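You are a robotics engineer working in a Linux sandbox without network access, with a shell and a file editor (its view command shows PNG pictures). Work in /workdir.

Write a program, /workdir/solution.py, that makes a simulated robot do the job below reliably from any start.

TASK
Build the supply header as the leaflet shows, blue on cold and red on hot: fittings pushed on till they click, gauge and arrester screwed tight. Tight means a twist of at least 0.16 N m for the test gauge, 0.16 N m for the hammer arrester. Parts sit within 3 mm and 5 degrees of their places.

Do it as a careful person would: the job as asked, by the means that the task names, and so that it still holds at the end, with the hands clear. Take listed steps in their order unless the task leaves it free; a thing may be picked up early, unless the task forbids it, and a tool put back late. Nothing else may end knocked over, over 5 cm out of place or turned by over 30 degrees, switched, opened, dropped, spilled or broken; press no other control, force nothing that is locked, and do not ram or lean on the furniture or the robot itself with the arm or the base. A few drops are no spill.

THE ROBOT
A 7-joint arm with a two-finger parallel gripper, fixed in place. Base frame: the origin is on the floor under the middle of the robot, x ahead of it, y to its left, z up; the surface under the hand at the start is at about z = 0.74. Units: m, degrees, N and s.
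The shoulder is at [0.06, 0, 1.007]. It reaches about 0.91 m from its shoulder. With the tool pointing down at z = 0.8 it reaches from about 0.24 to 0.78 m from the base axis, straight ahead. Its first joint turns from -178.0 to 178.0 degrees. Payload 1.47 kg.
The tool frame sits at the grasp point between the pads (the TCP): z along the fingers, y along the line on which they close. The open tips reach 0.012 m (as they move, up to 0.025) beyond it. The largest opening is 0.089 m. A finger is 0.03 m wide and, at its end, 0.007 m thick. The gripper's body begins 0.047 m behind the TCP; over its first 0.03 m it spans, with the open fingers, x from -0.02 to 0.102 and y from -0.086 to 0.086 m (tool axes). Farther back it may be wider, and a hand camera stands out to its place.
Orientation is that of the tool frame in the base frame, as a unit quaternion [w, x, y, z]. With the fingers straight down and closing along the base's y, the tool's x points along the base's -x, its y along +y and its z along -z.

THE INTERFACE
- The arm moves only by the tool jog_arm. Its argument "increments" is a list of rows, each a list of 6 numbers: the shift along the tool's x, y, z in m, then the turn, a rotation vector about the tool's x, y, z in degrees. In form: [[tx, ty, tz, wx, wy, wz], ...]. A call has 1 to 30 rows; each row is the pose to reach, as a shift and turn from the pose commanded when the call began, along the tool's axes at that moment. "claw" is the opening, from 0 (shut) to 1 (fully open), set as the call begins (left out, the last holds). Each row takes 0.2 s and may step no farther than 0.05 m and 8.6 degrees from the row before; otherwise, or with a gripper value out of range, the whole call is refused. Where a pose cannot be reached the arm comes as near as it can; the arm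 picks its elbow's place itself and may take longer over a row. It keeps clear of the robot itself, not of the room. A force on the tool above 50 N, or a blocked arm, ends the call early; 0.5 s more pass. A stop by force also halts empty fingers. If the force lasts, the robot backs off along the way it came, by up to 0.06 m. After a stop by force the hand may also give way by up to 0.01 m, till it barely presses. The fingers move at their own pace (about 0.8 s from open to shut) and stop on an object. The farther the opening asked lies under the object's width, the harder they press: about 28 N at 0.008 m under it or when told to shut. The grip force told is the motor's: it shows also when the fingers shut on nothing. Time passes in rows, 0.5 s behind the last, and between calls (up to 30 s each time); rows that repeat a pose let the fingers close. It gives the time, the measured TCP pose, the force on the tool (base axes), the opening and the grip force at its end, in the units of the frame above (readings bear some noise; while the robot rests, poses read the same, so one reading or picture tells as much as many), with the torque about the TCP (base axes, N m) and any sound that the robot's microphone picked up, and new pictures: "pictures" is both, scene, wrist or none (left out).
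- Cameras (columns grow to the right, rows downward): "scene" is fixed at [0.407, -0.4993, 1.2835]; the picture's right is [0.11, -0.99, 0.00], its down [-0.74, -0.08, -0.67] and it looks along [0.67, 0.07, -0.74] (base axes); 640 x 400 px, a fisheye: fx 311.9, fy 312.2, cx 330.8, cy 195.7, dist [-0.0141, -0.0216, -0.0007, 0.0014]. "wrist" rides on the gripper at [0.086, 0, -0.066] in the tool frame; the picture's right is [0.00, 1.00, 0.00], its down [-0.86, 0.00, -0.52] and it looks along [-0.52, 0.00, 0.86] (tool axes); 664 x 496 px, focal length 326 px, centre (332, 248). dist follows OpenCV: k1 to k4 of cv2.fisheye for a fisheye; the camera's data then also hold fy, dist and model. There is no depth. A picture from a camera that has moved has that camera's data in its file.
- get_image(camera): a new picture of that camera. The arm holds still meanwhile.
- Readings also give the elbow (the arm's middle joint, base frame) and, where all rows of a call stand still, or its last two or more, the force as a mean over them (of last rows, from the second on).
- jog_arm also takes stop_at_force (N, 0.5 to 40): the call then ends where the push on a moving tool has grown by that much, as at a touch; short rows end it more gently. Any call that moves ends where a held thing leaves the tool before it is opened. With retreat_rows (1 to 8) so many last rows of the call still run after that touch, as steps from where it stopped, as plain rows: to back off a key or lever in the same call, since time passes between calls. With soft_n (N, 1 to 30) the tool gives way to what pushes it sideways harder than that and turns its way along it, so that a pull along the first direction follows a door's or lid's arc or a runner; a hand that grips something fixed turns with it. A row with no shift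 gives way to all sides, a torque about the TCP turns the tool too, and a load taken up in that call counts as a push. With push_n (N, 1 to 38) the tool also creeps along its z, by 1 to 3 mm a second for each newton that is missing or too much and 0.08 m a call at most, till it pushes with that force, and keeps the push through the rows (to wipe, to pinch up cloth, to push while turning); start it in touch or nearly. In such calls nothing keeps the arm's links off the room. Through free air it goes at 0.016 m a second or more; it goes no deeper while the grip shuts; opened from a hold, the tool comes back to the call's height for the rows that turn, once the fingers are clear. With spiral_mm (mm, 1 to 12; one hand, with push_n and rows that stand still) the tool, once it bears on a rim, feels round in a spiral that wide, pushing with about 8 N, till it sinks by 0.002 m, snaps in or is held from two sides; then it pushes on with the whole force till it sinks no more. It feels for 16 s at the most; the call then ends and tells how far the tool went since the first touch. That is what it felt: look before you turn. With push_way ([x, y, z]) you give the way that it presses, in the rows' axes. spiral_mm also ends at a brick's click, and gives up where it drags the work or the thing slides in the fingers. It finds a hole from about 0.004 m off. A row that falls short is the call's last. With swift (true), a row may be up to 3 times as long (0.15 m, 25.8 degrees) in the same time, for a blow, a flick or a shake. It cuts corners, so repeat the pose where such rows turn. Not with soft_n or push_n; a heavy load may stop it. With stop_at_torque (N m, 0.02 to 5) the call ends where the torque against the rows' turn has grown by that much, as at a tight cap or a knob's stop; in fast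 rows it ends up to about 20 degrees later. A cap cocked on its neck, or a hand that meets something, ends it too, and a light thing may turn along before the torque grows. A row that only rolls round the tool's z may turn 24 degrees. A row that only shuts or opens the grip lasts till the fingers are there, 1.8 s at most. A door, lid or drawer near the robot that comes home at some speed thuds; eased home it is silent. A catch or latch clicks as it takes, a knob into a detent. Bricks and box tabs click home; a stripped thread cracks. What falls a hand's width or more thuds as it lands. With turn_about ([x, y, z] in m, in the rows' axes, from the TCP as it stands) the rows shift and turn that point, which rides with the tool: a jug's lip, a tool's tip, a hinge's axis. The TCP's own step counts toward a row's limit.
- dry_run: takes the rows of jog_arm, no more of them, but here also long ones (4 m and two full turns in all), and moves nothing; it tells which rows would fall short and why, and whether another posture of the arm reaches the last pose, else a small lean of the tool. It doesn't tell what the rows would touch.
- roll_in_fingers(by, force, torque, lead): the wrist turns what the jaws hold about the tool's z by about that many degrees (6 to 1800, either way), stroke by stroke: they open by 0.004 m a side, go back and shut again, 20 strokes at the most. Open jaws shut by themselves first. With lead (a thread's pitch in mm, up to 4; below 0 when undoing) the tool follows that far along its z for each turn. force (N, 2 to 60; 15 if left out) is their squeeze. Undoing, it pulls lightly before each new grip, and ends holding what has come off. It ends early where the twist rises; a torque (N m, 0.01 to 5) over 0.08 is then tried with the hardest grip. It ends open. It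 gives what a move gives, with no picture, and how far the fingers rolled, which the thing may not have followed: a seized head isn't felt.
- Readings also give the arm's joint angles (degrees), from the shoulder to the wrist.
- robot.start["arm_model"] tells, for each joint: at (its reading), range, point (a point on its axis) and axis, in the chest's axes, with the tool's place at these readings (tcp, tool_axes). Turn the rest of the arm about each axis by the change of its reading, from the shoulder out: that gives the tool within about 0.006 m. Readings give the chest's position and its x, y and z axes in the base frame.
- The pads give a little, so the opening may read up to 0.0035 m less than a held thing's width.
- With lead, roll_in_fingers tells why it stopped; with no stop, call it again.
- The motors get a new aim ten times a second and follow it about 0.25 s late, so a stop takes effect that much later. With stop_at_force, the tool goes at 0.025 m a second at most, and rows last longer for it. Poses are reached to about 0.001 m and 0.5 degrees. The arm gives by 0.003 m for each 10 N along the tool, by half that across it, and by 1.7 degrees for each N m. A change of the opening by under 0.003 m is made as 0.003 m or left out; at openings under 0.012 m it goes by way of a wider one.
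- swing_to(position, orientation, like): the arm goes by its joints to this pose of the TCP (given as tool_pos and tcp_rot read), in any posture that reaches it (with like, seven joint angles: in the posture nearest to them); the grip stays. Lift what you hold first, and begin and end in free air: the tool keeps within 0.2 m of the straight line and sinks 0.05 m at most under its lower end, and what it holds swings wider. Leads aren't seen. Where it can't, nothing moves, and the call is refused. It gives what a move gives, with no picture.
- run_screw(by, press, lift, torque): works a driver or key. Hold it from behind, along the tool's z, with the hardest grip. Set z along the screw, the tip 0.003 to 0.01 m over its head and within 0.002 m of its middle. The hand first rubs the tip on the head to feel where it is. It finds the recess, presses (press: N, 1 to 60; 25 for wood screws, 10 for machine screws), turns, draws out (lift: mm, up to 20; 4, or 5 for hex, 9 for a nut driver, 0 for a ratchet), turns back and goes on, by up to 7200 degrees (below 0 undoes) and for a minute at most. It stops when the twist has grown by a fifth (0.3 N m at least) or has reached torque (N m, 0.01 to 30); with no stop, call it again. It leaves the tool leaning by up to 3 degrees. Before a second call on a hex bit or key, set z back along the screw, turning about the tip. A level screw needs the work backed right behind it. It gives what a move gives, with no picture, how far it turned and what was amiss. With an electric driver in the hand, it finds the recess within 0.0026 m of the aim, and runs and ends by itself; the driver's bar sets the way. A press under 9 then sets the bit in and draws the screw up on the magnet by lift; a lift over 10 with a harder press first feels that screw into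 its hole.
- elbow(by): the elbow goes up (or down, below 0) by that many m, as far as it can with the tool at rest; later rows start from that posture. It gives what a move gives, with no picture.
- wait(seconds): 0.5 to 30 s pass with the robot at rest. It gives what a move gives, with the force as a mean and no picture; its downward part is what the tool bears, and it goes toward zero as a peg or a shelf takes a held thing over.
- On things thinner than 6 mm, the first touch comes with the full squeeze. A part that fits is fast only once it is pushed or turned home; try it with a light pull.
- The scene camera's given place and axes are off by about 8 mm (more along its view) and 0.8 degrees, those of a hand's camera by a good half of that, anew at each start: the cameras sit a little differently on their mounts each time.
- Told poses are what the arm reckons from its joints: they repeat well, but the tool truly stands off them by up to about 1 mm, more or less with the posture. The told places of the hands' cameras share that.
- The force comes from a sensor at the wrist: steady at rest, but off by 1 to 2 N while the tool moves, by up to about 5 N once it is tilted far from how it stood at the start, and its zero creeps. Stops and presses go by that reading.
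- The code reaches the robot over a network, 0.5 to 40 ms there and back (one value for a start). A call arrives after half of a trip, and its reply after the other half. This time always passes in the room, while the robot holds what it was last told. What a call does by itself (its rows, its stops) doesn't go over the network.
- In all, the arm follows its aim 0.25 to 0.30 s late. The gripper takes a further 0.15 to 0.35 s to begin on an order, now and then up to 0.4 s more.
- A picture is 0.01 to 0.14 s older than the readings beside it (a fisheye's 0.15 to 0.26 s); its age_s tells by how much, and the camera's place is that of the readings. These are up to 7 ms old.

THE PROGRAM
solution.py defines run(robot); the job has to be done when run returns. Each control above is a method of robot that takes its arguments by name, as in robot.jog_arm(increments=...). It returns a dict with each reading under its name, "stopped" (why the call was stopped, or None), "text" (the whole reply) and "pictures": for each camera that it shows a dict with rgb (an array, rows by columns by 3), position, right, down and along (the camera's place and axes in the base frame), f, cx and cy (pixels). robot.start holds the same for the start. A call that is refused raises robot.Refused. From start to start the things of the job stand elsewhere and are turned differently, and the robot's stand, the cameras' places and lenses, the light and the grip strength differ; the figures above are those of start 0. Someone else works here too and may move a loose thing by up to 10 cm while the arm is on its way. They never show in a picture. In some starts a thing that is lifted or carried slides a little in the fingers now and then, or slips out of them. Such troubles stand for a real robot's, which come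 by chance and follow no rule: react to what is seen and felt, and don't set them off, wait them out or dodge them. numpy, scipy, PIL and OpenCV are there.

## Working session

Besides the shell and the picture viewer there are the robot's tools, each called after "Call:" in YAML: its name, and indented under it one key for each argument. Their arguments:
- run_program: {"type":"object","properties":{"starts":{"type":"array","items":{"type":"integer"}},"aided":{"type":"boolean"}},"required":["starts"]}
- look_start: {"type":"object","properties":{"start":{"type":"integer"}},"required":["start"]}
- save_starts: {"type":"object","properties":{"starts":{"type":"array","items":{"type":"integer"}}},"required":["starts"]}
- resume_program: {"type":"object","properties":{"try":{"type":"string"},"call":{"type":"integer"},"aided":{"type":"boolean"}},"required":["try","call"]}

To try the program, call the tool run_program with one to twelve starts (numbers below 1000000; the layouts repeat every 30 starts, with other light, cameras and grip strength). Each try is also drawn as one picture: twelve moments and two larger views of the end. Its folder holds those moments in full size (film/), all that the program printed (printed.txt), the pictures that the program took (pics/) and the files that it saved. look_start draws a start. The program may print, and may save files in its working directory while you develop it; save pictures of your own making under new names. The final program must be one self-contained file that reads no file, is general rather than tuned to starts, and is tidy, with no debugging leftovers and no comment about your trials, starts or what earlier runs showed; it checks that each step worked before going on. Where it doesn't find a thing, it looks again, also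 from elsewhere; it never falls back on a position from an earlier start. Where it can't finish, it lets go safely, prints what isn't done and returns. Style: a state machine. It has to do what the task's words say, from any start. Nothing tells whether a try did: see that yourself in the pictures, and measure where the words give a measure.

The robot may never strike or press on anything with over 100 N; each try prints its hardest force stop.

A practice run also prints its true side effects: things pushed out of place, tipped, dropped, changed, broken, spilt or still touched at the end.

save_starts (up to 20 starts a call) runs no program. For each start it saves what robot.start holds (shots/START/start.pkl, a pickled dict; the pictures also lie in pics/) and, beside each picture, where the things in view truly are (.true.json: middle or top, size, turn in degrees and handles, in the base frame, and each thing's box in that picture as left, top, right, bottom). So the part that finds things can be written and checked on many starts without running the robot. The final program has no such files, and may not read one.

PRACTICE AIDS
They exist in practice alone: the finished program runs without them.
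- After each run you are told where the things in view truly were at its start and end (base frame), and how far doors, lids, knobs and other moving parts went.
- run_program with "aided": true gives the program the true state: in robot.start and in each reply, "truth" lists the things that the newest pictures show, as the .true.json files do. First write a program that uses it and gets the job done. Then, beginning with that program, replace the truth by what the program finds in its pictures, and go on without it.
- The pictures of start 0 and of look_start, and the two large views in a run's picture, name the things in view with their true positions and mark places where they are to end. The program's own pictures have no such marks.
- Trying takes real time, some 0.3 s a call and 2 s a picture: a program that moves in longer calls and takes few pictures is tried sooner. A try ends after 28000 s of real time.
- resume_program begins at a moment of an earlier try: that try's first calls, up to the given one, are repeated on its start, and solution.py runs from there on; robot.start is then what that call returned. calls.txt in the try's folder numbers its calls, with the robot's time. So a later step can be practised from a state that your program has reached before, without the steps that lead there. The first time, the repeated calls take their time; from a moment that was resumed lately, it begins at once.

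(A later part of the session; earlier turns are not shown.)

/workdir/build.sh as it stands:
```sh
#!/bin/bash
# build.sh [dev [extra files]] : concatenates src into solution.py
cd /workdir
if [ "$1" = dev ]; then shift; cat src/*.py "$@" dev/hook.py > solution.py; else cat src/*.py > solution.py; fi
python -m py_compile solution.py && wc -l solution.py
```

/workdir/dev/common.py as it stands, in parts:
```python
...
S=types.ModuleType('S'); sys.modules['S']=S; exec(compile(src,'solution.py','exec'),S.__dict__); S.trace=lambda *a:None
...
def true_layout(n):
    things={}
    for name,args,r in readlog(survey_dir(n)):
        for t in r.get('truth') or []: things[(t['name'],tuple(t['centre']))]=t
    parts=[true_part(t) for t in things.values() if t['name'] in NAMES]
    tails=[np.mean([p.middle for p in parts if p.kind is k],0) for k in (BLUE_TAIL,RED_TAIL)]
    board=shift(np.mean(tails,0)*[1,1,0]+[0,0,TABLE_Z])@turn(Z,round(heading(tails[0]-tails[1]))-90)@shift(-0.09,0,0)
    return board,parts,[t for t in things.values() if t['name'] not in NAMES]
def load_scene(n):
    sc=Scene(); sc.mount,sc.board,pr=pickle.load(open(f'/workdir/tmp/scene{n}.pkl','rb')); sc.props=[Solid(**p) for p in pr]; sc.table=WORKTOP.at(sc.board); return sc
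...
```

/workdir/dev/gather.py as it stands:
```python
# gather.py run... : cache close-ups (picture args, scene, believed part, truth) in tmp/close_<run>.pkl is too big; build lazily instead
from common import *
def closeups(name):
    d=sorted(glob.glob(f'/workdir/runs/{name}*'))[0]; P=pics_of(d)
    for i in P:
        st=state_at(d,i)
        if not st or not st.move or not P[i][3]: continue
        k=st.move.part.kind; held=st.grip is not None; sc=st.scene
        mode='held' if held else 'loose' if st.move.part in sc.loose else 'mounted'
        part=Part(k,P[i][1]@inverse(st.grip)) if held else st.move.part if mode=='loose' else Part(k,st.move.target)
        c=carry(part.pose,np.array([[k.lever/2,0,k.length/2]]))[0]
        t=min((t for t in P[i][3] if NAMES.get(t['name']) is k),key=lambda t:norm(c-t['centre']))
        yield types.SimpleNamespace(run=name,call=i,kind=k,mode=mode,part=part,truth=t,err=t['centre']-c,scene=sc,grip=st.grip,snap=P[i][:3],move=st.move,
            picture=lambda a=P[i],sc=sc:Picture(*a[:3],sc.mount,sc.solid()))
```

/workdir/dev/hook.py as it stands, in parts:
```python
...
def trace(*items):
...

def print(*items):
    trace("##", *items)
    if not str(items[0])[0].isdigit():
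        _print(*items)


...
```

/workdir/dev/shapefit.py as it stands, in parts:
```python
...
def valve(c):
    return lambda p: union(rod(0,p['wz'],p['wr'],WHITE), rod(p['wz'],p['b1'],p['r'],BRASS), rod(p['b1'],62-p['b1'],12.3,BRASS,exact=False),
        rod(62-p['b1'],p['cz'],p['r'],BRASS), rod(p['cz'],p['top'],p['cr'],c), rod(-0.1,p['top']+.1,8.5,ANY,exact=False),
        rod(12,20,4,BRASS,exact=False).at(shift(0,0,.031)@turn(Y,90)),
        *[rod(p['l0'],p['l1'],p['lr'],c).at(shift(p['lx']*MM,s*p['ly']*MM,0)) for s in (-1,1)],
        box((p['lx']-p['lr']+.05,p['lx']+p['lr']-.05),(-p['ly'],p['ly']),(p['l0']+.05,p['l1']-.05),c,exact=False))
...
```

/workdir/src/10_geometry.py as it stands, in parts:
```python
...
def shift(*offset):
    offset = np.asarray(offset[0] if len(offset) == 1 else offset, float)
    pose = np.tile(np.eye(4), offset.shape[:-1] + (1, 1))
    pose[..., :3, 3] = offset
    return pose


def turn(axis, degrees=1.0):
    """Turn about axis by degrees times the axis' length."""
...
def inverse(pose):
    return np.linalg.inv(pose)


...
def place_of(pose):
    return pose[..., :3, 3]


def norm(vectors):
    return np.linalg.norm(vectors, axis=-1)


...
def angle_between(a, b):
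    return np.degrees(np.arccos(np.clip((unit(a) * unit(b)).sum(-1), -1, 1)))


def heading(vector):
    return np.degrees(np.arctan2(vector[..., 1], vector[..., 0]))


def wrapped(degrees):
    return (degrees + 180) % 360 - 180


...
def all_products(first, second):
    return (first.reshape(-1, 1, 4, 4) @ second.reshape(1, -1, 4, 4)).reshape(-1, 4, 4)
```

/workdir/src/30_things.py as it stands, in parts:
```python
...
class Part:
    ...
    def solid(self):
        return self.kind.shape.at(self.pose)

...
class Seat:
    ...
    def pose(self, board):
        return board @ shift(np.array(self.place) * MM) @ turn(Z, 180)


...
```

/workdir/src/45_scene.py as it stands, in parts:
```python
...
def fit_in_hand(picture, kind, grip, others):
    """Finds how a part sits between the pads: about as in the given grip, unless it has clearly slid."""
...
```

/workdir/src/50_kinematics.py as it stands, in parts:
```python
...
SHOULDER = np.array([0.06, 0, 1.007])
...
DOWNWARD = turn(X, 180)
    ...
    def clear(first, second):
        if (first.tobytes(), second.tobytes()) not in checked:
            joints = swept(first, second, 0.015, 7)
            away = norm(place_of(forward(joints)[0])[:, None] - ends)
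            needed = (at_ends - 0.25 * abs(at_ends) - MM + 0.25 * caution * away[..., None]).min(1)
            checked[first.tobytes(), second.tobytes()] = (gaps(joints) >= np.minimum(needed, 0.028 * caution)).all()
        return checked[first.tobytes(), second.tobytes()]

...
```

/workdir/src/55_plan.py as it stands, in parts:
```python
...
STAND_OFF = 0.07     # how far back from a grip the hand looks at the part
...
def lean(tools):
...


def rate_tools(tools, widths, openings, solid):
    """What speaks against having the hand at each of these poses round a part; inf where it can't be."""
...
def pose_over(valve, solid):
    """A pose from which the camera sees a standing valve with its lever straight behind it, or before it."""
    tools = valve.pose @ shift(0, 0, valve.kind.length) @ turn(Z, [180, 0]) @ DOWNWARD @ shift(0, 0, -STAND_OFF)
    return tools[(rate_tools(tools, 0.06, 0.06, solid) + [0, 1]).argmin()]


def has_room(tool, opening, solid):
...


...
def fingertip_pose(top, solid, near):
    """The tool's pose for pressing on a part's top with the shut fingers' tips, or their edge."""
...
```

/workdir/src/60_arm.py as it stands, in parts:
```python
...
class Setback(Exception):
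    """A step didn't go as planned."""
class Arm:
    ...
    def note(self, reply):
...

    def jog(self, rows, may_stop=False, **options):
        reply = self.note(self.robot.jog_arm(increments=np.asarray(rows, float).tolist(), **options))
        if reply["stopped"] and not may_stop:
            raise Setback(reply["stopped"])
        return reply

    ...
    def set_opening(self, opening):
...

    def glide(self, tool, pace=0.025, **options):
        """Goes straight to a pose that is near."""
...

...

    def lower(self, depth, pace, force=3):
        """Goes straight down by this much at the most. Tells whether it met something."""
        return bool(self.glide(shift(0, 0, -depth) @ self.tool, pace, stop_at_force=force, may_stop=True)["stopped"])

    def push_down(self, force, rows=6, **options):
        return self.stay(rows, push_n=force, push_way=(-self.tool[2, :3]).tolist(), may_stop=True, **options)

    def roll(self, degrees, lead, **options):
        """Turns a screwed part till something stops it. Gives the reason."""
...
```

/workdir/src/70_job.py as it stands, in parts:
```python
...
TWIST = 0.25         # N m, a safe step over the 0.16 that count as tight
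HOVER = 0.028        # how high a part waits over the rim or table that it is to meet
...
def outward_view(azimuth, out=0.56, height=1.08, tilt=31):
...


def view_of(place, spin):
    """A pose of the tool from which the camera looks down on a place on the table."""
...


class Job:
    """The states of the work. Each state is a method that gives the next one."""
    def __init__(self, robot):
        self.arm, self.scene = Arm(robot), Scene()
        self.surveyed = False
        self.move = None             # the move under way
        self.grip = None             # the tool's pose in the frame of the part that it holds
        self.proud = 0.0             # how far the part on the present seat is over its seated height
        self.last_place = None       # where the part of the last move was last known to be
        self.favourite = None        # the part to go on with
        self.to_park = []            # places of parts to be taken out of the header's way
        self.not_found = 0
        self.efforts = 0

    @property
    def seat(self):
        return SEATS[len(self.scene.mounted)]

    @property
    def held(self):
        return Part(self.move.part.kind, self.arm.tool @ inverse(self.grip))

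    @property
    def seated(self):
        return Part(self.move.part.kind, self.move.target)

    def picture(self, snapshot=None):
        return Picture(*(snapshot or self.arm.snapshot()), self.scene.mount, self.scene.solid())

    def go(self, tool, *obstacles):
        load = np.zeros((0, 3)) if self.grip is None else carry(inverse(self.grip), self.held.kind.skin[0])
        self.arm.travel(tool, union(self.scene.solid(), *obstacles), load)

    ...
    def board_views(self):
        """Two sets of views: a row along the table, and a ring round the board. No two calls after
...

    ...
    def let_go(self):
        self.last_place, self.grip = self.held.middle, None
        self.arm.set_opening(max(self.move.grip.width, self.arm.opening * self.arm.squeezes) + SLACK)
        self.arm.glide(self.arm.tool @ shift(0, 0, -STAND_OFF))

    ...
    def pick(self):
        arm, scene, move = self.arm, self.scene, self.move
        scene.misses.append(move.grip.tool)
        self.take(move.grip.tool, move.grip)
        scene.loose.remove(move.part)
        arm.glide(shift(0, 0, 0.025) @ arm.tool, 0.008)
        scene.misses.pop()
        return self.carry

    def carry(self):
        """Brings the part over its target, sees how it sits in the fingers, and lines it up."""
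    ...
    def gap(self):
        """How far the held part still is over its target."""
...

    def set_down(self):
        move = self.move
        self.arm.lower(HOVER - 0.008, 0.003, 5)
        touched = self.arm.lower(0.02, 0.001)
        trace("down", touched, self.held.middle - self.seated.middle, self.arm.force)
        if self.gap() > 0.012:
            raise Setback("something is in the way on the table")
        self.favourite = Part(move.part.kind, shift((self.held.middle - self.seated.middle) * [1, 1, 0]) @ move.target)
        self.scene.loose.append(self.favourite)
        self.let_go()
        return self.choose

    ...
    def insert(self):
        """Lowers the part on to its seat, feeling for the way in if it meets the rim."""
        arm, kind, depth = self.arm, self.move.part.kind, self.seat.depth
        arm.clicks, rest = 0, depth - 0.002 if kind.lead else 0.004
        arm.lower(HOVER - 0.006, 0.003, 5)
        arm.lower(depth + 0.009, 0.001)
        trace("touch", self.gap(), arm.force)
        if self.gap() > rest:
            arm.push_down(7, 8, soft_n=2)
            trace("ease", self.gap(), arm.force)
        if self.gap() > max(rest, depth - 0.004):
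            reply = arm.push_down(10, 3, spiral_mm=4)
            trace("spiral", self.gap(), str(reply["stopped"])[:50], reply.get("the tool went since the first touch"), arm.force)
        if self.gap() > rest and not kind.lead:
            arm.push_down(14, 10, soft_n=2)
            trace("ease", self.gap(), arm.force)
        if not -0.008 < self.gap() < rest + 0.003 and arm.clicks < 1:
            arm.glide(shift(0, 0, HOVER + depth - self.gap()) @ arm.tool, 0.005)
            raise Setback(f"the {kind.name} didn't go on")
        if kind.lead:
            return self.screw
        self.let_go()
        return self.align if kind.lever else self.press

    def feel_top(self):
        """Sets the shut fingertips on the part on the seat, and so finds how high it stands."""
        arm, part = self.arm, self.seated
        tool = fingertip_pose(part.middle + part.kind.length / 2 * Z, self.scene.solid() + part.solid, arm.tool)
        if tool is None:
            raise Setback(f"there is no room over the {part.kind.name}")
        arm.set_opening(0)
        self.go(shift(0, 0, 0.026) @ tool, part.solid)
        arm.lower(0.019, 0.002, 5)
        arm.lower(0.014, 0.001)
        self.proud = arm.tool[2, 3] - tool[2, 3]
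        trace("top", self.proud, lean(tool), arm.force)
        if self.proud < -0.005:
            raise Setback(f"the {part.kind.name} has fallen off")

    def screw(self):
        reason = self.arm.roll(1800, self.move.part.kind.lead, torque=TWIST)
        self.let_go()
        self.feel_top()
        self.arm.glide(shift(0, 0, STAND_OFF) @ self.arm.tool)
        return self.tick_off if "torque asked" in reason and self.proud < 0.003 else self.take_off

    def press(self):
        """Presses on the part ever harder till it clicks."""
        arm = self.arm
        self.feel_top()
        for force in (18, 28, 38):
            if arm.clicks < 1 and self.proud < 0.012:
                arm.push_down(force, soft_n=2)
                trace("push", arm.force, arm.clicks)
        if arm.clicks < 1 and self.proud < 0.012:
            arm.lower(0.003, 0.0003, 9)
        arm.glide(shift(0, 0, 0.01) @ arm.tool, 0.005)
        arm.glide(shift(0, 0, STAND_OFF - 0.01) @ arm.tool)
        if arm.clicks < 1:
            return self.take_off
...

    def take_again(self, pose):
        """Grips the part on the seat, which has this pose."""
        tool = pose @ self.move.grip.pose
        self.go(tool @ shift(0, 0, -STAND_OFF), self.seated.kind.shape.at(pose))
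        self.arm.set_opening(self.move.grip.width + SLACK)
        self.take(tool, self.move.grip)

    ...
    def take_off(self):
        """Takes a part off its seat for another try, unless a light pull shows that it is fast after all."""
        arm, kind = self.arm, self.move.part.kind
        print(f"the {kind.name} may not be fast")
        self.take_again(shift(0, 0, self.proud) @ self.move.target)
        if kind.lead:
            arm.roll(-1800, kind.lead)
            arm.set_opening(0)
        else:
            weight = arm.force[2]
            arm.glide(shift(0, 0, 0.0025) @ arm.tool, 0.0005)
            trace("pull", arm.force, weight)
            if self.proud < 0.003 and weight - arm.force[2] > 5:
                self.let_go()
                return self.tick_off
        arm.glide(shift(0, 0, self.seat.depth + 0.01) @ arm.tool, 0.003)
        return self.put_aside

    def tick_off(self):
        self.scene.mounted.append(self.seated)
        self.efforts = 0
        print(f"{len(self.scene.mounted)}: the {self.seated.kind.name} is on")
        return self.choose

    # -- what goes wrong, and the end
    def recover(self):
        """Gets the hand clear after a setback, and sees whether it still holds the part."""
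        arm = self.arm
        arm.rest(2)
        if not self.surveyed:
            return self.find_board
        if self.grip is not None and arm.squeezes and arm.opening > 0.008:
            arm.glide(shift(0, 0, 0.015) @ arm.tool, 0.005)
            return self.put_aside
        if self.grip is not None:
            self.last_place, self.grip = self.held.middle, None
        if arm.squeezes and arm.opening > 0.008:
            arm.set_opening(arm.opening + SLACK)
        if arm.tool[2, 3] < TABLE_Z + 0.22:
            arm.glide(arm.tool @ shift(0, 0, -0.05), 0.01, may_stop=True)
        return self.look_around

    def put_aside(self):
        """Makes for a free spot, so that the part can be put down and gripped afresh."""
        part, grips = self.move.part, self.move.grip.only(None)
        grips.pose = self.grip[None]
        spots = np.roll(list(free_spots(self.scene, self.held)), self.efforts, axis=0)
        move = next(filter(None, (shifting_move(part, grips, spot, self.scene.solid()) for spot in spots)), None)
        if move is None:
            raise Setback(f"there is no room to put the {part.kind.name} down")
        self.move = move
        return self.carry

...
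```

```bash
cd /workdir; python - <<'E'
def sub(f,a,b,n=1):
    s=open(f).read(); assert s.count(a)>=1,(f,a); open(f,'w').write(s.replace(a,b) if n==0 else s.replace(a,b,n))
f='src/55_plan.py'
sub(f,"""    tools = valve.pose @ shift(0, 0, valve.kind.length) @ turn(Z, [180, 0]) @ DOWNWARD @ shift(0, 0, -STAND_OFF)
    return tools[(rate_tools(tools, 0.06, 0.06, solid) + [0, 1]).argmin()]""",
"""    tools = all_products(turn(Y, [0, -15, -30]), turn(Z, [180, 0])) @ DOWNWARD @ shift(0, 0, -STAND_OFF)
    tools = valve.pose @ shift(0, 0, valve.kind.length) @ tools
    return tools[(rate_tools(tools, 0.06, 0.06, solid) + [0, 1, 0.3, 2, 0.6, 3]).argmin()]""")
f='src/60_arm.py'
sub(f,"""    def jog(self, rows, may_stop=False, **options):
        reply = self.note(self.robot.jog_arm(increments=np.asarray(rows, float).tolist(), **options))
""","""    @property
    def holds(self):
        return self.squeezes and self.opening > 0.008

    def jog(self, rows, may_stop=False, **options):
        held = self.holds and "claw" not in options
        reply = self.note(self.robot.jog_arm(increments=np.asarray(rows, float).tolist(), **options))
        if held and not self.holds:
            raise Setback("the part has left the fingers")
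""")
f='src/70_job.py'
s=open(f).read()
a=s.index('        if kind.lead:\n            return self.screw'); b=s.index('    def take_again')
s=s[:a]+'''        if kind.lead:
            self.tight = "torque asked" in arm.roll(1800, kind.lead, torque=TWIST)
        self.let_go()
        return self.align if kind.lever else self.feel_top

    def feel_top(self):
        """Sets the shut fingertips on the part on the seat, and so finds how high it stands."""
        arm, part = self.arm, self.seated
        tool = fingertip_pose(part.middle + part.kind.length / 2 * Z, self.scene.solid() + part.solid, arm.tool)
        if tool is None:
            raise Setback(f"there is no room over the {part.kind.name}")
        arm.set_opening(0)
        self.go(shift(0, 0, 0.026) @ tool, part.solid)
        if not arm.lower(0.019, 0.002, 5):
            arm.lower(0.014, 0.001)
        self.proud = arm.tool[2, 3] - tool[2, 3]
        trace("top", self.proud, lean(tool), arm.force)
        if self.proud < -0.005:
            self.move = None
            raise Setback(f"the {part.kind.name} has fallen off")
        if not part.kind.lead and self.proud < 0.012:
            return self.press
        arm.rise(STAND_OFF)
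        return self.tick_off if self.tight and self.proud < 0.003 else self.take_off

    def press(self):
        """Presses on the part ever harder till it clicks."""
        arm = self.arm
        for force in (18, 28, 38):
            if arm.clicks < 1:
                arm.push_down(force, soft_n=2)
                trace("push", arm.force, arm.clicks)
        if arm.clicks < 1:
            arm.lower(0.003, 0.0003, 9)
        arm.rise(STAND_OFF, 0.01)
        if arm.clicks < 1:
            return self.take_off
        return self.align if self.seat.kind.lever else self.tick_off

'''+s[b:]
open(f,'w').write(s)
sub(f,"        arm.clicks, rest = 0, depth - 0.002 if kind.lead else 0.004\n        arm.lower(HOVER - 0.006, 0.003, 5)\n        arm.lower(depth + 0.009, 0.001)","        rest = depth - 0.002 if kind.lead else 0.004\n        if not arm.lower(HOVER - 0.006, 0.003, 5):\n            arm.lower(depth + 0.009, 0.001)")
sub(f,"""        self.arm.lower(HOVER - 0.008, 0.003, 5)
        touched = self.arm.lower(0.02, 0.001)
        trace("down", touched, ""","""        if not self.arm.lower(HOVER - 0.008, 0.003, 5):
            self.arm.lower(0.02, 0.001)
        trace("down", """)
sub(f,"arm.glide(shift(0, 0, HOVER + depth - self.gap()) @ arm.tool, 0.005)","arm.rise(depth + 0.01 - self.gap(), 0.004)")
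sub(f,"arm.glide(shift(0, 0, 0.025) @ arm.tool, 0.008)","arm.rise(0.025, 0.008)")
sub(f,"arm.glide(shift(0, 0, 0.0025) @ arm.tool, 0.0005)","arm.rise(0.0025, 0.0005)")
sub(f,"arm.glide(shift(0, 0, self.seat.depth + 0.01) @ arm.tool, 0.003)","arm.rise(self.seat.depth + 0.01, 0.003)")
sub(f,"arm.glide(shift(0, 0, 0.015) @ arm.tool, 0.005)","arm.rise(0.015, 0.005)")
sub(f,"self.grip is not None and arm.squeezes and arm.opening > 0.008:","self.grip is not None and arm.holds:")
sub(f,"if arm.squeezes and arm.opening > 0.008:","if arm.holds:")
sub(f,"""may_stop=True)
        return self.look_around""","""may_stop=True)
        if self.move and self.move.mounts and norm((self.last_place - self.seated.middle)[:2]) < 0.015:
            return self.feel_top
        return self.look_around""")
sub(f,"""        self.efforts = 0
        print(f"{len(self.scene.mounted)}: the {self.seated.kind.name} is on")
""","""        print(f"{len(self.scene.mounted)}: the {self.seated.kind.name} is on")
        self.move, self.tight, self.efforts, self.arm.clicks = None, False, 0, 0
""")
sub(f,"""        self.last_place = None ""","""        self.tight = False           # whether it has been screwed tight
        self.last_place = None """)
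sub(f,"self.arm.opening * self.arm.squeezes","self.arm.opening * self.arm.holds")
sub(f,"""            arm.roll(-1800, kind.lead)
""","""            self.tight = False
            arm.roll(-1800, kind.lead)
""")
sub('src/60_arm.py',"    def lower(self","""    def rise(self, height, pace=0.025):
        self.glide(shift(0, 0, height) @ self.tool, pace)

    def lower(self""")
sub('dev/hook.py',"""def print(*items):
""","""def print(*items):
    if isinstance(items[0], ValueError):
        import traceback
        trace(traceback.format_exc())
""")
E
./build.sh dev
cat > dev/t10.py <<'E'
from gather import *
C=[c for r in sys.argv[1:] for c in closeups(r) if c.mode=='held']
for c in C: c.p=c.picture(); c.others=c.scene.solid()
def ev(c,grip):
    part=Part(c.kind,c.p.tool@inverse(grip)); k=c.kind
    e=c.truth['centre']-carry(part.pose,np.array([[k.lever/2,0,k.length/2]]))[0]
    yaw=wrapped(c.truth['yaw']-90-heading(part.pose[:3,0])) if k.lever and not part.lies else 0
    return np.r_[e*1000,angle_between(part.pose[:3,2],c.part.pose[:3,2]),yaw]
rms=lambda a:np.sqrt(np.mean(np.square(a),0)).round(2)
P=lambda D:shift(0,0,.012)@D@shift(0,0,-.012)
T=[]; S.trace=lambda *a:T.append(a)
for name,D in (('0',np.eye(4)),('z4',shift(0,0,.004)),('z9',shift(0,0,.009)),('x5',shift(0.005,0,0)),('p4',P(turn(Y,4))),('p12',P(turn(Y,-12)))):
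    T.clear(); E=np.array([ev(c,fit_in_hand(c.p,c.kind,c.grip@D,c.others)) for c in C])
    print(name,rms([ev(c,c.grip@D) for c in C]),rms(E),'far',sum(t[2]>max(t[1]+.1,.35) for t in T),len(C))
    for c,e,t in zip(C,E,T):
        if abs(e[:3]).max()>2.2 or e[3]>3: print('    ',c.run,c.call,c.kind.name,e.round(1),round(t[1],2),round(t[2],2),t[4].round(1))
E
cd dev; export OMP_NUM_THREADS=1 OPENBLAS_NUM_THREADS=1; (timeout 570 python t10.py 017_start0 018_start1 > ../tmp/t10.txt 2>&1 &  timeout 570 python t4.py 0 1 2 3 4 5 6 7 8 9 10 11 12 13 14 > ../tmp/t4a.txt 2>&1; wait); cat ../tmp/t10.txt ../tmp/t4a.txt
```

```text
1758 solution.py
0 [0.86 0.6  0.89 0.   1.51] [0.7  0.46 0.58 0.57 0.59] far 2 34
z4 [1.32 1.79 4.07 0.   1.51] [0.89 0.56 0.84 0.59 0.55] far 4 34
z9 [2.2  3.69 8.52 0.   1.51] [0.95 1.18 3.06 2.93 3.36] far 17 34
     017_start0 278 blue valve [-0.  -1.8 -0.4  4.2 -1.9] 0.08 0.47 [ 0.6  0.2 11.7  4.2  1.7]
     017_start0 345 blue valve [ 0.8  1.1  0.9  4.8 -6.2] 0.12 0.53 [ 0.4  1.1 11.6  4.8  5.2]
     018_start1 167 test gauge [ -0.6   0.7 -15.5   0.4   0. ] 0.06 0.18 [  5.9   0.3  -6.3 -14.6  -0. ]
     018_start1 276 blue valve [ -1.8   3.4  -0.4  11.4 -13.2] 0.15 0.48 [ 1.5  0.6 13.9 11.4 13. ]
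     018_start1 368 blue valve [-0.4  2.2 -0.2  4.8 -2.1] 0.12 0.51 [ 0.3  0.7 11.7  4.8  1.6]
     018_start1 398 blue valve [ 0.4  0.9 -1.1  3.6 -4.3] 0.28 0.49 [ 0.2  0.2  7.2  3.6 -0.5]
     018_start1 436 red valve [ -0.2  -3.1   0.2   8.8 -11.5] 0.08 0.53 [ 0.3  0.7 11.2  8.8 11.4]
     018_start1 464 red valve [ 1.1  1.8 -2.9  0.5  1.4] 0.46 0.21 [ 5.4  0.  -1.3 10.2 16.4]
     018_start1 528 red valve [ 0.2 -2.2 -2.4  1.   2.5] 0.48 0.58 [-0.7  0.3 10.3  1.3  4.3]
     018_start1 605 blue tail [ 0.4  0.2 -4.4  0.6  0. ] 0.58 0.43 [ 3.9  0.2  7.   5.7 -0. ]
     018_start1 643 red tail [-1.2  0.2 -4.5  1.4  0. ] 0.47 0.56 [-1.3  0.1  9.8  0.4  0. ]
x5 [3.41 2.44 1.96 0.   1.51] [1.55 1.51 1.53 3.97 2.94] far 22 34
     017_start0 152 test gauge [3.  0.  3.  0.8 0. ] 0.33 0.39 [ 5.5  0.4 -0.4  3.4 -0. ]
     017_start0 278 blue valve [-0.7 -4.   0.2 10.2 -9.1] 0.35 0.52 [ 5.2  0.2  5.2 10.2  8.9]
     017_start0 345 blue valve [ -0.1   2.8   1.4  10.3 -13.4] 0.39 0.5 [ 5.2  1.   5.2 10.3 12.5]
     018_start1 112 hammer arrester [1.6 1.8 2.8 0.8 0. ] 0.59 0.6 [ 4.8  0.1  0.8 -0.5 -0. ]
     018_start1 276 blue valve [-0.5  0.5  2.5  0.2 -0.4] 0.45 0.48 [ 4.3  0.7  4.5 11.3  8.5]
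     018_start1 368 blue valve [-2.   5.4  0.2 11.8 -3.1] 0.42 0.54 [ 4.9  0.7  5.5 11.8  2.5]
     018_start1 436 red valve [ 0.5 -1.3  4.2  0.3  0.4] 0.51 0.54 [ 3.   0.7  2.4  8.6 11.5]
     018_start1 503 red valve [-0.6 -1.9  0.3  5.1 -1.6] 0.33 0.49 [5.  0.6 2.7 5.1 1. ]
     018_start1 566 blue tail [1.8 0.9 2.9 1.1 0. ] 0.7 0.77 [ 2.8  0.1  1.4  0.4 -0. ]
     018_start1 605 blue tail [-5.2 -1.3  0.  10.2  0. ] 0.49 0.65 [ 8.   0.3  1.3 10.2 -0. ]
     018_start1 643 red tail [3.6 0.2 2.4 1.7 0. ] 0.65 0.6 [ 1.9  0.1  1.9  2.  -0. ]
     018_start1 681 red tail [ 2.7 -0.1  1.6  1.3  0. ] 0.61 0.62 [ 1.2  0.1  2.   1.8 -0. ]
     018_start1 757 end cap [-0.   0.1 -0.8  3.2  0. ] 0.52 0.94 [ 5.5  0.2 -0.5  3.2 -0. ]
p4 [0.88 0.72 0.88 4.   1.51] [0.91 0.69 0.89 2.07 0.59] far 5 34
     017_start0 221 end cap [-0.1  0.   0.1  3.8  0. ] 0.81 0.85 [-1.1  0.   0.6  3.8  0. ]
     017_start0 345 blue valve [ 2.3 -1.8  0.1  2.7  0.2] 0.55 0.49 [ 0.5  1.   5.9 14.4 12.7]
     018_start1 195 end cap [-1.1 -0.4 -1.1  3.7  0. ] 0.76 0.76 [-0.5  0.2 -0.3  2.8  0. ]
     018_start1 234 end cap [-1.  -0.6 -0.3  3.8  0. ] 0.83 0.8 [-0.4  0.2 -0.4  1.5  0. ]
     018_start1 719 end cap [-1.3 -0.7 -1.2  3.5  0. ] 0.94 0.94 [ 0.4  0.1 -0.7  1.7 -0. ]
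     018_start1 794 end cap [-1.2  0.1 -1.   4.   0. ] 0.91 0.93 [-1.8  0.3  0.8  3.   0. ]
     018_start1 835 end cap [-0.4  0.  -1.1  3.4  0. ] 0.94 0.95 [ 0.7  0.2 -0.9  1.5 -0. ]
p12 [ 1.63  1.37  1.85 12.    1.53] [1.25 1.74 1.25 6.26 3.48] far 29 34
     017_start0 95 hammer arrester [-1.7 -3.4 -3.6  8.1  0. ] 0.35 0.56 [ 3.7 -0.2  2.6 -3.9 -0. ]
     017_start0 152 test gauge [-1.   0.6 -0.3  4.   0. ] 0.26 0.39 [ 0.9  0.3 -0.4 -8.  -0. ]
     017_start0 182 end cap [ 0.1 -1.1  0.3  4.3  0. ] 0.57 0.94 [-1.2 -0.4  0.1 -7.7 -0. ]
     017_start0 221 end cap [ 0.3 -0.7  0.9  4.2  0. ] 0.51 0.85 [-2.1 -0.   1.  -7.8  0. ]
     017_start0 278 blue valve [-0.6 -3.9 -0.1 10.4 -9.7] 0.38 0.52 [ 0.5  0.2  5.8 -1.6  9.5]
     017_start0 345 blue valve [ -0.1   2.8   1.1  10.5 -14.1] 0.36 0.54 [ 0.6  1.   6.  -1.5 13.2]
     018_start1 167 test gauge [-1.3  0.9 -1.2  3.3  0. ] 0.28 0.43 [ 0.9  0.4 -0.2 -8.7 -0. ]
     018_start1 195 end cap [-1.6 -0.5 -1.4 11.6  0. ] 0.64 0.72 [-1.8  0.1  0.1 -6.2  0. ]
     018_start1 234 end cap [-1.4 -1.  -0.6 11.6  0. ] 0.72 0.81 [-1.8  0.2  0.2 -7.  -0. ]
     018_start1 276 blue valve [-2.   4.1 -2.1 11.8 -3.3] 0.44 0.48 [-0.3  0.6  5.1 -0.6  7.4]
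     018_start1 368 blue valve [ 0.4  0.5 -3.3  9.8  4.6] 0.39 0.48 [0.4 0.7 6.7 0.7 5.4]
     018_start1 436 red valve [-0.8 -4.1 -2.3 11.  -2.6] 0.52 0.49 [-1.2  0.7  2.4 -3.  10.6]
     018_start1 503 red valve [-1.4 -4.8  0.1 12.9 -7.8] 0.44 0.55 [1.1 0.5 6.7 0.9 7.2]
     018_start1 566 blue tail [-3.3 -1.8  1.1  9.2  0. ] 0.32 0.46 [ 1.4  0.2  2.3 -2.8 -0. ]
     018_start1 605 blue tail [-2.7 -0.6 -1.2  4.4  0. ] 0.23 0.66 [ 2.2  0.3  0.6 -7.6 -0. ]
     018_start1 643 red tail [2.5 0.2 1.7 1.7 0. ] 0.23 0.59 [ -2.6   0.1   1.7 -10.3  -0. ]
     018_start1 719 end cap [-0.6 -0.3 -0.5  3.2  0. ] 0.71 0.94 [-1.1  0.1  0.  -8.8 -0. ]
     018_start1 757 end cap [-0.2  0.1 -0.8  6.   0. ] 0.66 0.91 [ 0.1  0.2 -0.2 -6.  -0. ]
     018_start1 794 end cap [0.3 0.1 0.3 4.2 0. ] 0.56 0.91 [-3.   0.3  1.4 -7.8  0. ]
     018_start1 835 end cap [ 0.2  0.2 -0.6  3.3  0. ] 0.74 0.91 [-0.8  0.2 -0.2 -8.7 -0. ]
0 True True [-0.7  0.6  0.1] [  90. -299. -180.] [ 89. 301.  -0.] [0.6 2.1 3.2 7.4] [3.5 1.5] [0.56 1.07] []
1 True True [-0.5 -0.5 -0. ] [ 90. 300.  -0.] [  90. -301.    0.] [0.3 1.6 3.3 8.4] [3.  1.5] [0.65 1.17] []
2 True True [0.2 1.1 0.1] [ 90. 302.  -0.] [  91. -299.    0.] [-17.   3.] 0 [0.3 1.7 2.8 7.7] [3.1 2. ] [0.64 0.86] []
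3 True True [0.6 0.2 0. ] [ 91. 301.  -0.] [  91. -300. -180.] [0.3 1.6 2.9 7. ] [3.3 3. ] [0.53 0.86] []
4 True True [ 1.1 -0.5 -0. ] [ 92. 300.  -0.] [  92. -301.    0.] [0.4 1.8 3.1 7.2] [3.4 2.5] [0.59 0.74] []
5 True True [ 0.6 -0.3 -0. ] [ 91. 300.  -0.] [  91. -301.    0.] [0.3 1.5 3.  7.4] [2.6 3. ] [0.55 0.92] []
6 True True [0.4 1.  0. ] [  91. -299.    0.] [ 91. 301.   0.] [0.3 1.6 2.8 7.3] [2.2 1.5] [0.69 1.2 ] []
7 True True [ 0.2 -0.2 -0.1] [  90. -301.    0.] [ 91. 300.  -0.] [0.3 1.8 3.1 7. ] [2.5 1. ] [0.56 1.09] []
8 True True [ 0.2 -0.4 -0.1] [ 91. 300.  -0.] [  90. -301.    0.] [0.3 1.8 3.2 7.5] [2.5 1. ] [0.66 0.93] []
9 True True [ 0.2 -0.1  0. ] [ 91. 300.  -0.] [  91. -301.    0.] [-17.  -1.] 0 [0.3 1.8 2.8 7.2] [1.9 1.5] [0.65 0.95] []
10 True True [-0.2 -0.8 -0.1] [ 91. 300.  -0.] [  89. -301.    0.] [0.3 1.6 3.  8.2] [2.5 1. ] [0.58 1.27] []
11 True True [0.7 1.7 0.2] [ 91. 303. 180.] [  92. -299. -180.] [-10.  13.] 1 [0.4 1.9 2.9 7.5] [3.3 2.5] [0.61 1.18] []
12 True True [-0.1 -0.1 -0. ] [ 90. 300.  -0.] [  91. -300.   -0.] [-17.   0.] 0 [0.3 1.7 3.4 6.9] [2.1 1.5] [0.6  0.64] []
13 True True [0.5 0.1 0. ] [ 91. 300.  -0.] [  91. -300.    0.] [0.3 1.5 2.8 6.8] [2.2 1. ] [0.66 0.53] []
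14 True True [-0.8  0.3 -0. ] [ 89. 300.  -0.] [  89. -300. -180.] [0.3 1.9 2.9 7. ] [2. 1.] [0.61 0.84] []
```

```bash
cd /workdir; df -h . | tail -1; du -sh runs; sed -n '/^class Job/,$p' src/70_job.py | sed -n '95,330p'; python -m pyflakes solution.py 2>&1 | head
```

```text
/dev/vda        252G  2.4G   79G   3% /
923M	runs
        inner_row = [outward_view(azimuth + side, 0.36, 1.1, 12) for side in (60, 20, -20, -60)]
        for views in ([view_of(self.last_place, spin) for spin in (40, -40)], *self.board_views(), inner_row):
            pictures = [self.picture(taken) for taken in self.snapshots(views)]
            if pictures:
                found = self.scene.update(pictures)
                trace("around", self.scene.missing(), [(part.kind.name, part.middle.round(3), round(part.tilt)) for part in found])
                if not self.scene.missing():
                    break
        self.not_found = self.scene.missing()
        return self.take_stock

    def take_stock(self):
        self.to_park = [part.middle for part in self.scene.loose if gets_walled_in(self.scene, part)]
        return self.choose

    # -- taking a part

    def choose(self):
        scene = self.scene
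        self.efforts += 1
        if len(scene.mounted) == len(SEATS) or self.efforts > MOST_EFFORTS:
            return self.finish
        if scene.missing() > self.not_found:
            return self.look_around
        while self.to_park:
            part = scene.nearest(self.to_park.pop(), within=0.03)
            self.move = part and plan_move(scene, part, self.seat if part.kind is self.seat.kind else None)
            if self.move:
                return self.approach
        place = place_of(self.seat.pose(scene.board))
        parts = [part for part in scene.loose if part.kind is self.seat.kind]
        for part in sorted(parts, key=lambda part: (part is not self.favourite, part.lies, norm(part.middle - place))):
            self.move = plan_move(scene, part, self.seat)
            if self.move:
                return self.approach
        self.efforts += MOST_EFFORTS // 4
        raise Setback(f"no {self.seat.kind.name} is within reach")

    def approach(self):
        """Looks at the part from just behind the grip, and goes on only if it is still as planned."""
        arm, scene, move, part = self.arm, self.scene, self.move, self.move.part
        planned, self.last_place = Part(part.kind, part.pose), part.middle
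        if arm.opening > move.grip.opening:
            arm.set_opening(move.grip.opening)
        self.go(looking_pose(move, scene.solid()))
        arm.set_opening(move.grip.opening)
        picture = self.picture()
        match = scene.refine(picture, part)
        scene.update([picture], anew=part if match < 0.35 else None)
        if part not in scene.loose:
            part = scene.nearest(planned.middle, planned.kind)
            if part is None:
                raise Setback(f"the {planned.kind.name} has gone")
            trace("anew", match)
            match = scene.refine(picture, part)
        self.favourite = part
        change = part.change_from(planned)
        tool = change @ move.grip.tool
        trace("see", planned.kind.name, match, step_of(inverse(move.grip.tool) @ tool), "mount" if move.mounts else "shift", move.grip.opening - move.grip.width)
        if (norm(part.middle - planned.middle) > 0.02
                or angle_between(part.pose[:3, 2], (change @ planned.pose)[:3, 2]) > 20
                or np.isinf(rate_tools(tool[None], move.grip.width, move.grip.opening, scene.solid(part))[0])):
            print(f"the {part.kind.name} is not as it was")
            return self.take_stock
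        move.part, move.grip.tool = part, tool
        return self.pick

    def pick(self):
        arm, scene, move = self.arm, self.scene, self.move
        scene.misses.append(move.grip.tool)
        self.take(move.grip.tool, move.grip)
        scene.loose.remove(move.part)
        arm.rise(0.025, 0.008)
        scene.misses.pop()
        return self.carry

    def carry(self):
        """Brings the part over its target, sees how it sits in the fingers, and lines it up."""
        scene, move, kind = self.scene, self.move, self.move.part.kind
        over = shift(0, 0, HOVER + (self.seat.depth if move.mounts else 0)) @ move.target
        self.go(over @ self.grip)
        self.grip = fit_in_hand(self.picture(), kind, self.grip, scene.solid())
        if self.arm.opening < move.grip.width - 0.008:
            raise Setback(f"the {kind.name} has turned in the fingers or left them")
        if move.mounts and kind.lead and (angle_between(self.grip[:3, 2], -Z) > 4
                                          or abs(inverse(self.grip)[0, 3]) > 0.003):
            raise Setback(f"the {kind.name} sits askew in the fingers")
        self.arm.settle(over @ self.grip)
        return self.insert if move.mounts else self.set_down

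    def gap(self):
        """How far the held part still is over its target."""
        return self.held.pose[2, 3] - self.move.target[2, 3]

    def set_down(self):
        move = self.move
        if not self.arm.lower(HOVER - 0.008, 0.003, 5):
            self.arm.lower(0.02, 0.001)
        trace("down", self.held.middle - self.seated.middle, self.arm.force)
        if self.gap() > 0.012:
            raise Setback("something is in the way on the table")
        self.favourite = Part(move.part.kind, shift((self.held.middle - self.seated.middle) * [1, 1, 0]) @ move.target)
        self.scene.loose.append(self.favourite)
        self.let_go()
        return self.choose

    # -- mounting it

    def insert(self):
        """Lowers the part on to its seat, feeling for the way in if it meets the rim."""
        arm, kind, depth = self.arm, self.move.part.kind, self.seat.depth
        rest = depth - 0.002 if kind.lead else 0.004
        if not arm.lower(HOVER - 0.006, 0.003, 5):
            arm.lower(depth + 0.009, 0.001)
        trace("touch", self.gap(), arm.force)
        if self.gap() > rest:
            arm.push_down(7, 8, soft_n=2)
            trace("ease", self.gap(), arm.force)
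        if self.gap() > max(rest, depth - 0.004):
            reply = arm.push_down(10, 3, spiral_mm=4)
            trace("spiral", self.gap(), str(reply["stopped"])[:50], reply.get("the tool went since the first touch"), arm.force)
        if self.gap() > rest and not kind.lead:
            arm.push_down(14, 10, soft_n=2)
            trace("ease", self.gap(), arm.force)
        if not -0.008 < self.gap() < rest + 0.003 and arm.clicks < 1:
            arm.rise(depth + 0.01 - self.gap(), 0.004)
            raise Setback(f"the {kind.name} didn't go on")
        if kind.lead:
            self.tight = "torque asked" in arm.roll(1800, kind.lead, torque=TWIST)
        self.let_go()
        return self.align if kind.lever else self.feel_top

    def feel_top(self):
        """Sets the shut fingertips on the part on the seat, and so finds how high it stands."""
        arm, part = self.arm, self.seated
        tool = fingertip_pose(part.middle + part.kind.length / 2 * Z, self.scene.solid() + part.solid, arm.tool)
        if tool is None:
            raise Setback(f"there is no room over the {part.kind.name}")
        arm.set_opening(0)
        self.go(shift(0, 0, 0.026) @ tool, part.solid)
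        if not arm.lower(0.019, 0.002, 5):
            arm.lower(0.014, 0.001)
        self.proud = arm.tool[2, 3] - tool[2, 3]
        trace("top", self.proud, lean(tool), arm.force)
        if self.proud < -0.005:
            self.move = None
            raise Setback(f"the {part.kind.name} has fallen off")
        if not part.kind.lead and self.proud < 0.012:
            return self.press
        arm.rise(STAND_OFF)
        return self.tick_off if self.tight and self.proud < 0.003 else self.take_off

    def press(self):
        """Presses on the part ever harder till it clicks."""
        arm = self.arm
        for force in (18, 28, 38):
            if arm.clicks < 1:
                arm.push_down(force, soft_n=2)
                trace("push", arm.force, arm.clicks)
        if arm.clicks < 1:
            arm.lower(0.003, 0.0003, 9)
        arm.rise(STAND_OFF, 0.01)
        if arm.clicks < 1:
            return self.take_off
        return self.align if self.seat.kind.lever else self.tick_off

    def take_again(self, pose):
        """Grips the part on the seat, which has this pose."""
        tool = pose @ self.move.grip.pose
        self.go(tool @ shift(0, 0, -STAND_OFF), self.seated.kind.shape.at(pose))
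        self.arm.set_opening(self.move.grip.width + SLACK)
        self.take(tool, self.move.grip)

    def align(self):
        """Looks down on a valve on its stub, and turns it till its lever points the right way."""
        arm, scene, valve = self.arm, self.scene, self.seated
        for _ in range(3):
            self.go(pose_over(valve, scene.solid() + valve.solid), valve.solid)
            arm.set_opening(0.06)
            pose, match = fit_on_table([self.picture()], valve.kind.shape, valve.pose, scene.solid(), (14, 8, 4, 2))
            error = heading((inverse(valve.pose) @ pose)[:3, 0])
            trace("yaw", error, match, step_of(inverse(valve.pose) @ pose))
            if match < 0.35 or abs(error) < (3 if arm.clicks > 0 else 1.5):
                break
            self.take_again(valve.pose @ turn(Z, error))
            arm.glide(valve.pose @ turn(Z, -error) @ inverse(valve.pose) @ arm.tool)
            trace("turned", arm.force)
            self.let_go()
        return self.tick_off if arm.clicks > 0 else self.press

    def take_off(self):
        """Takes a part off its seat for another try, unless a light pull shows that it is fast after all."""
        arm, kind = self.arm, self.move.part.kind
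        print(f"the {kind.name} may not be fast")
        self.take_again(shift(0, 0, self.proud) @ self.move.target)
        if kind.lead:
            self.tight = False
            arm.roll(-1800, kind.lead)
            arm.set_opening(0)
        else:
            weight = arm.force[2]
            arm.rise(0.0025, 0.0005)
            trace("pull", arm.force, weight)
            if self.proud < 0.003 and weight - arm.force[2] > 5:
                self.let_go()
                return self.tick_off
        arm.rise(self.seat.depth + 0.01, 0.003)
        return self.put_aside

    def tick_off(self):
        self.scene.mounted.append(self.seated)
        print(f"{len(self.scene.mounted)}: the {self.seated.kind.name} is on")
        self.move, self.tight, self.efforts, self.arm.clicks = None, False, 0, 0
        return self.choose

    # -- what goes wrong, and the end

    def recover(self):
        """Gets the hand clear after a setback, and sees whether it still holds the part."""
        arm = self.arm
        arm.rest(2)
        if not self.surveyed:
            return self.find_board
        if self.grip is not None and arm.holds:
            arm.rise(0.015, 0.005)
            return self.put_aside
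        if self.grip is not None:
            self.last_place, self.grip = self.held.middle, None
        if arm.holds:
            arm.set_opening(arm.opening + SLACK)
        if arm.tool[2, 3] < TABLE_Z + 0.22:
            arm.glide(arm.tool @ shift(0, 0, -0.05), 0.01, may_stop=True)
        if self.move and self.move.mounts and norm((self.last_place - self.seated.middle)[:2]) < 0.015:
            return self.feel_top
        return self.look_around
python3.13: No module named pyflakes
```

```bash
cd /workdir; python - <<'E'
def sub(f,a,b,n=1):
    s=open(f).read(); assert s.count(a)>=1,(f,a); open(f,'w').write(s.replace(a,b) if n==0 else s.replace(a,b,n))
sub('src/70_job.py',"grips.pose = self.grip[None]","grips.pose, grips.width = self.grip[None], np.array([self.arm.opening])")
E
./build.sh dev
cd dev; export OMP_NUM_THREADS=1 OPENBLAS_NUM_THREADS=1; nohup python t4.py 15 16 17 18 19 20 21 22 23 24 25 26 27 28 29 > ../tmp/t4b.txt 2>&1 &
cd /workdir/dev; python - <<'E'
from common import *
for n in (0,4,11,12):
    sc=load_scene(n); J=types.SimpleNamespace(scene=sc,efforts=0)
    row,ring=Job.board_views(J); az=heading(place_of(sc.board)-SHOULDER)
    inner=[outward_view(az + side, 0.36, 1.1, 12) for side in (60, 20, -20, -60)]
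    print(n,[[bool(has_room(t,0.089,sc.solid())) for t in v] for v in (row,ring,inner)], [[int(has_room(view_of(p.middle,s),0.05,sc.solid())) for s in (40,-40)] for p in true_layout(n)[1]])
E
```

```text
1758 solution.py
0 [[True, True, True, True, True], [True, True, True, True], [True, True, True, True]] [[1, 1], [1, 1], [1, 1], [1, 1], [1, 1], [1, 1], [1, 1], [1, 1], [1, 1], [1, 1], [1, 1], [1, 1], [1, 1], [1, 1], [1, 1], [1, 1]]
4 [[True, True, True, True, True], [True, True, True, True], [True, True, True, True]] [[1, 1], [1, 1], [1, 1], [1, 1], [1, 1], [1, 1], [1, 1], [1, 1], [1, 1], [1, 1], [1, 1], [1, 1], [1, 1], [1, 1], [1, 1], [1, 1]]
11 [[True, True, True, True, True], [True, True, True, True], [True, True, True, True]] [[1, 1], [1, 1], [1, 1], [1, 1], [1, 1], [1, 1], [1, 1], [1, 1], [1, 1], [1, 1], [1, 1], [1, 1], [1, 1], [1, 1], [1, 1], [1, 1]]
12 [[True, True, True, True, True], [True, True, True, True], [True, True, True, True]] [[1, 1], [1, 1], [1, 1], [1, 1], [1, 1], [1, 1], [1, 1], [1, 1], [1, 1], [1, 1], [1, 1], [1, 1], [1, 1], [1, 1], [1, 1], [1, 1]]
```

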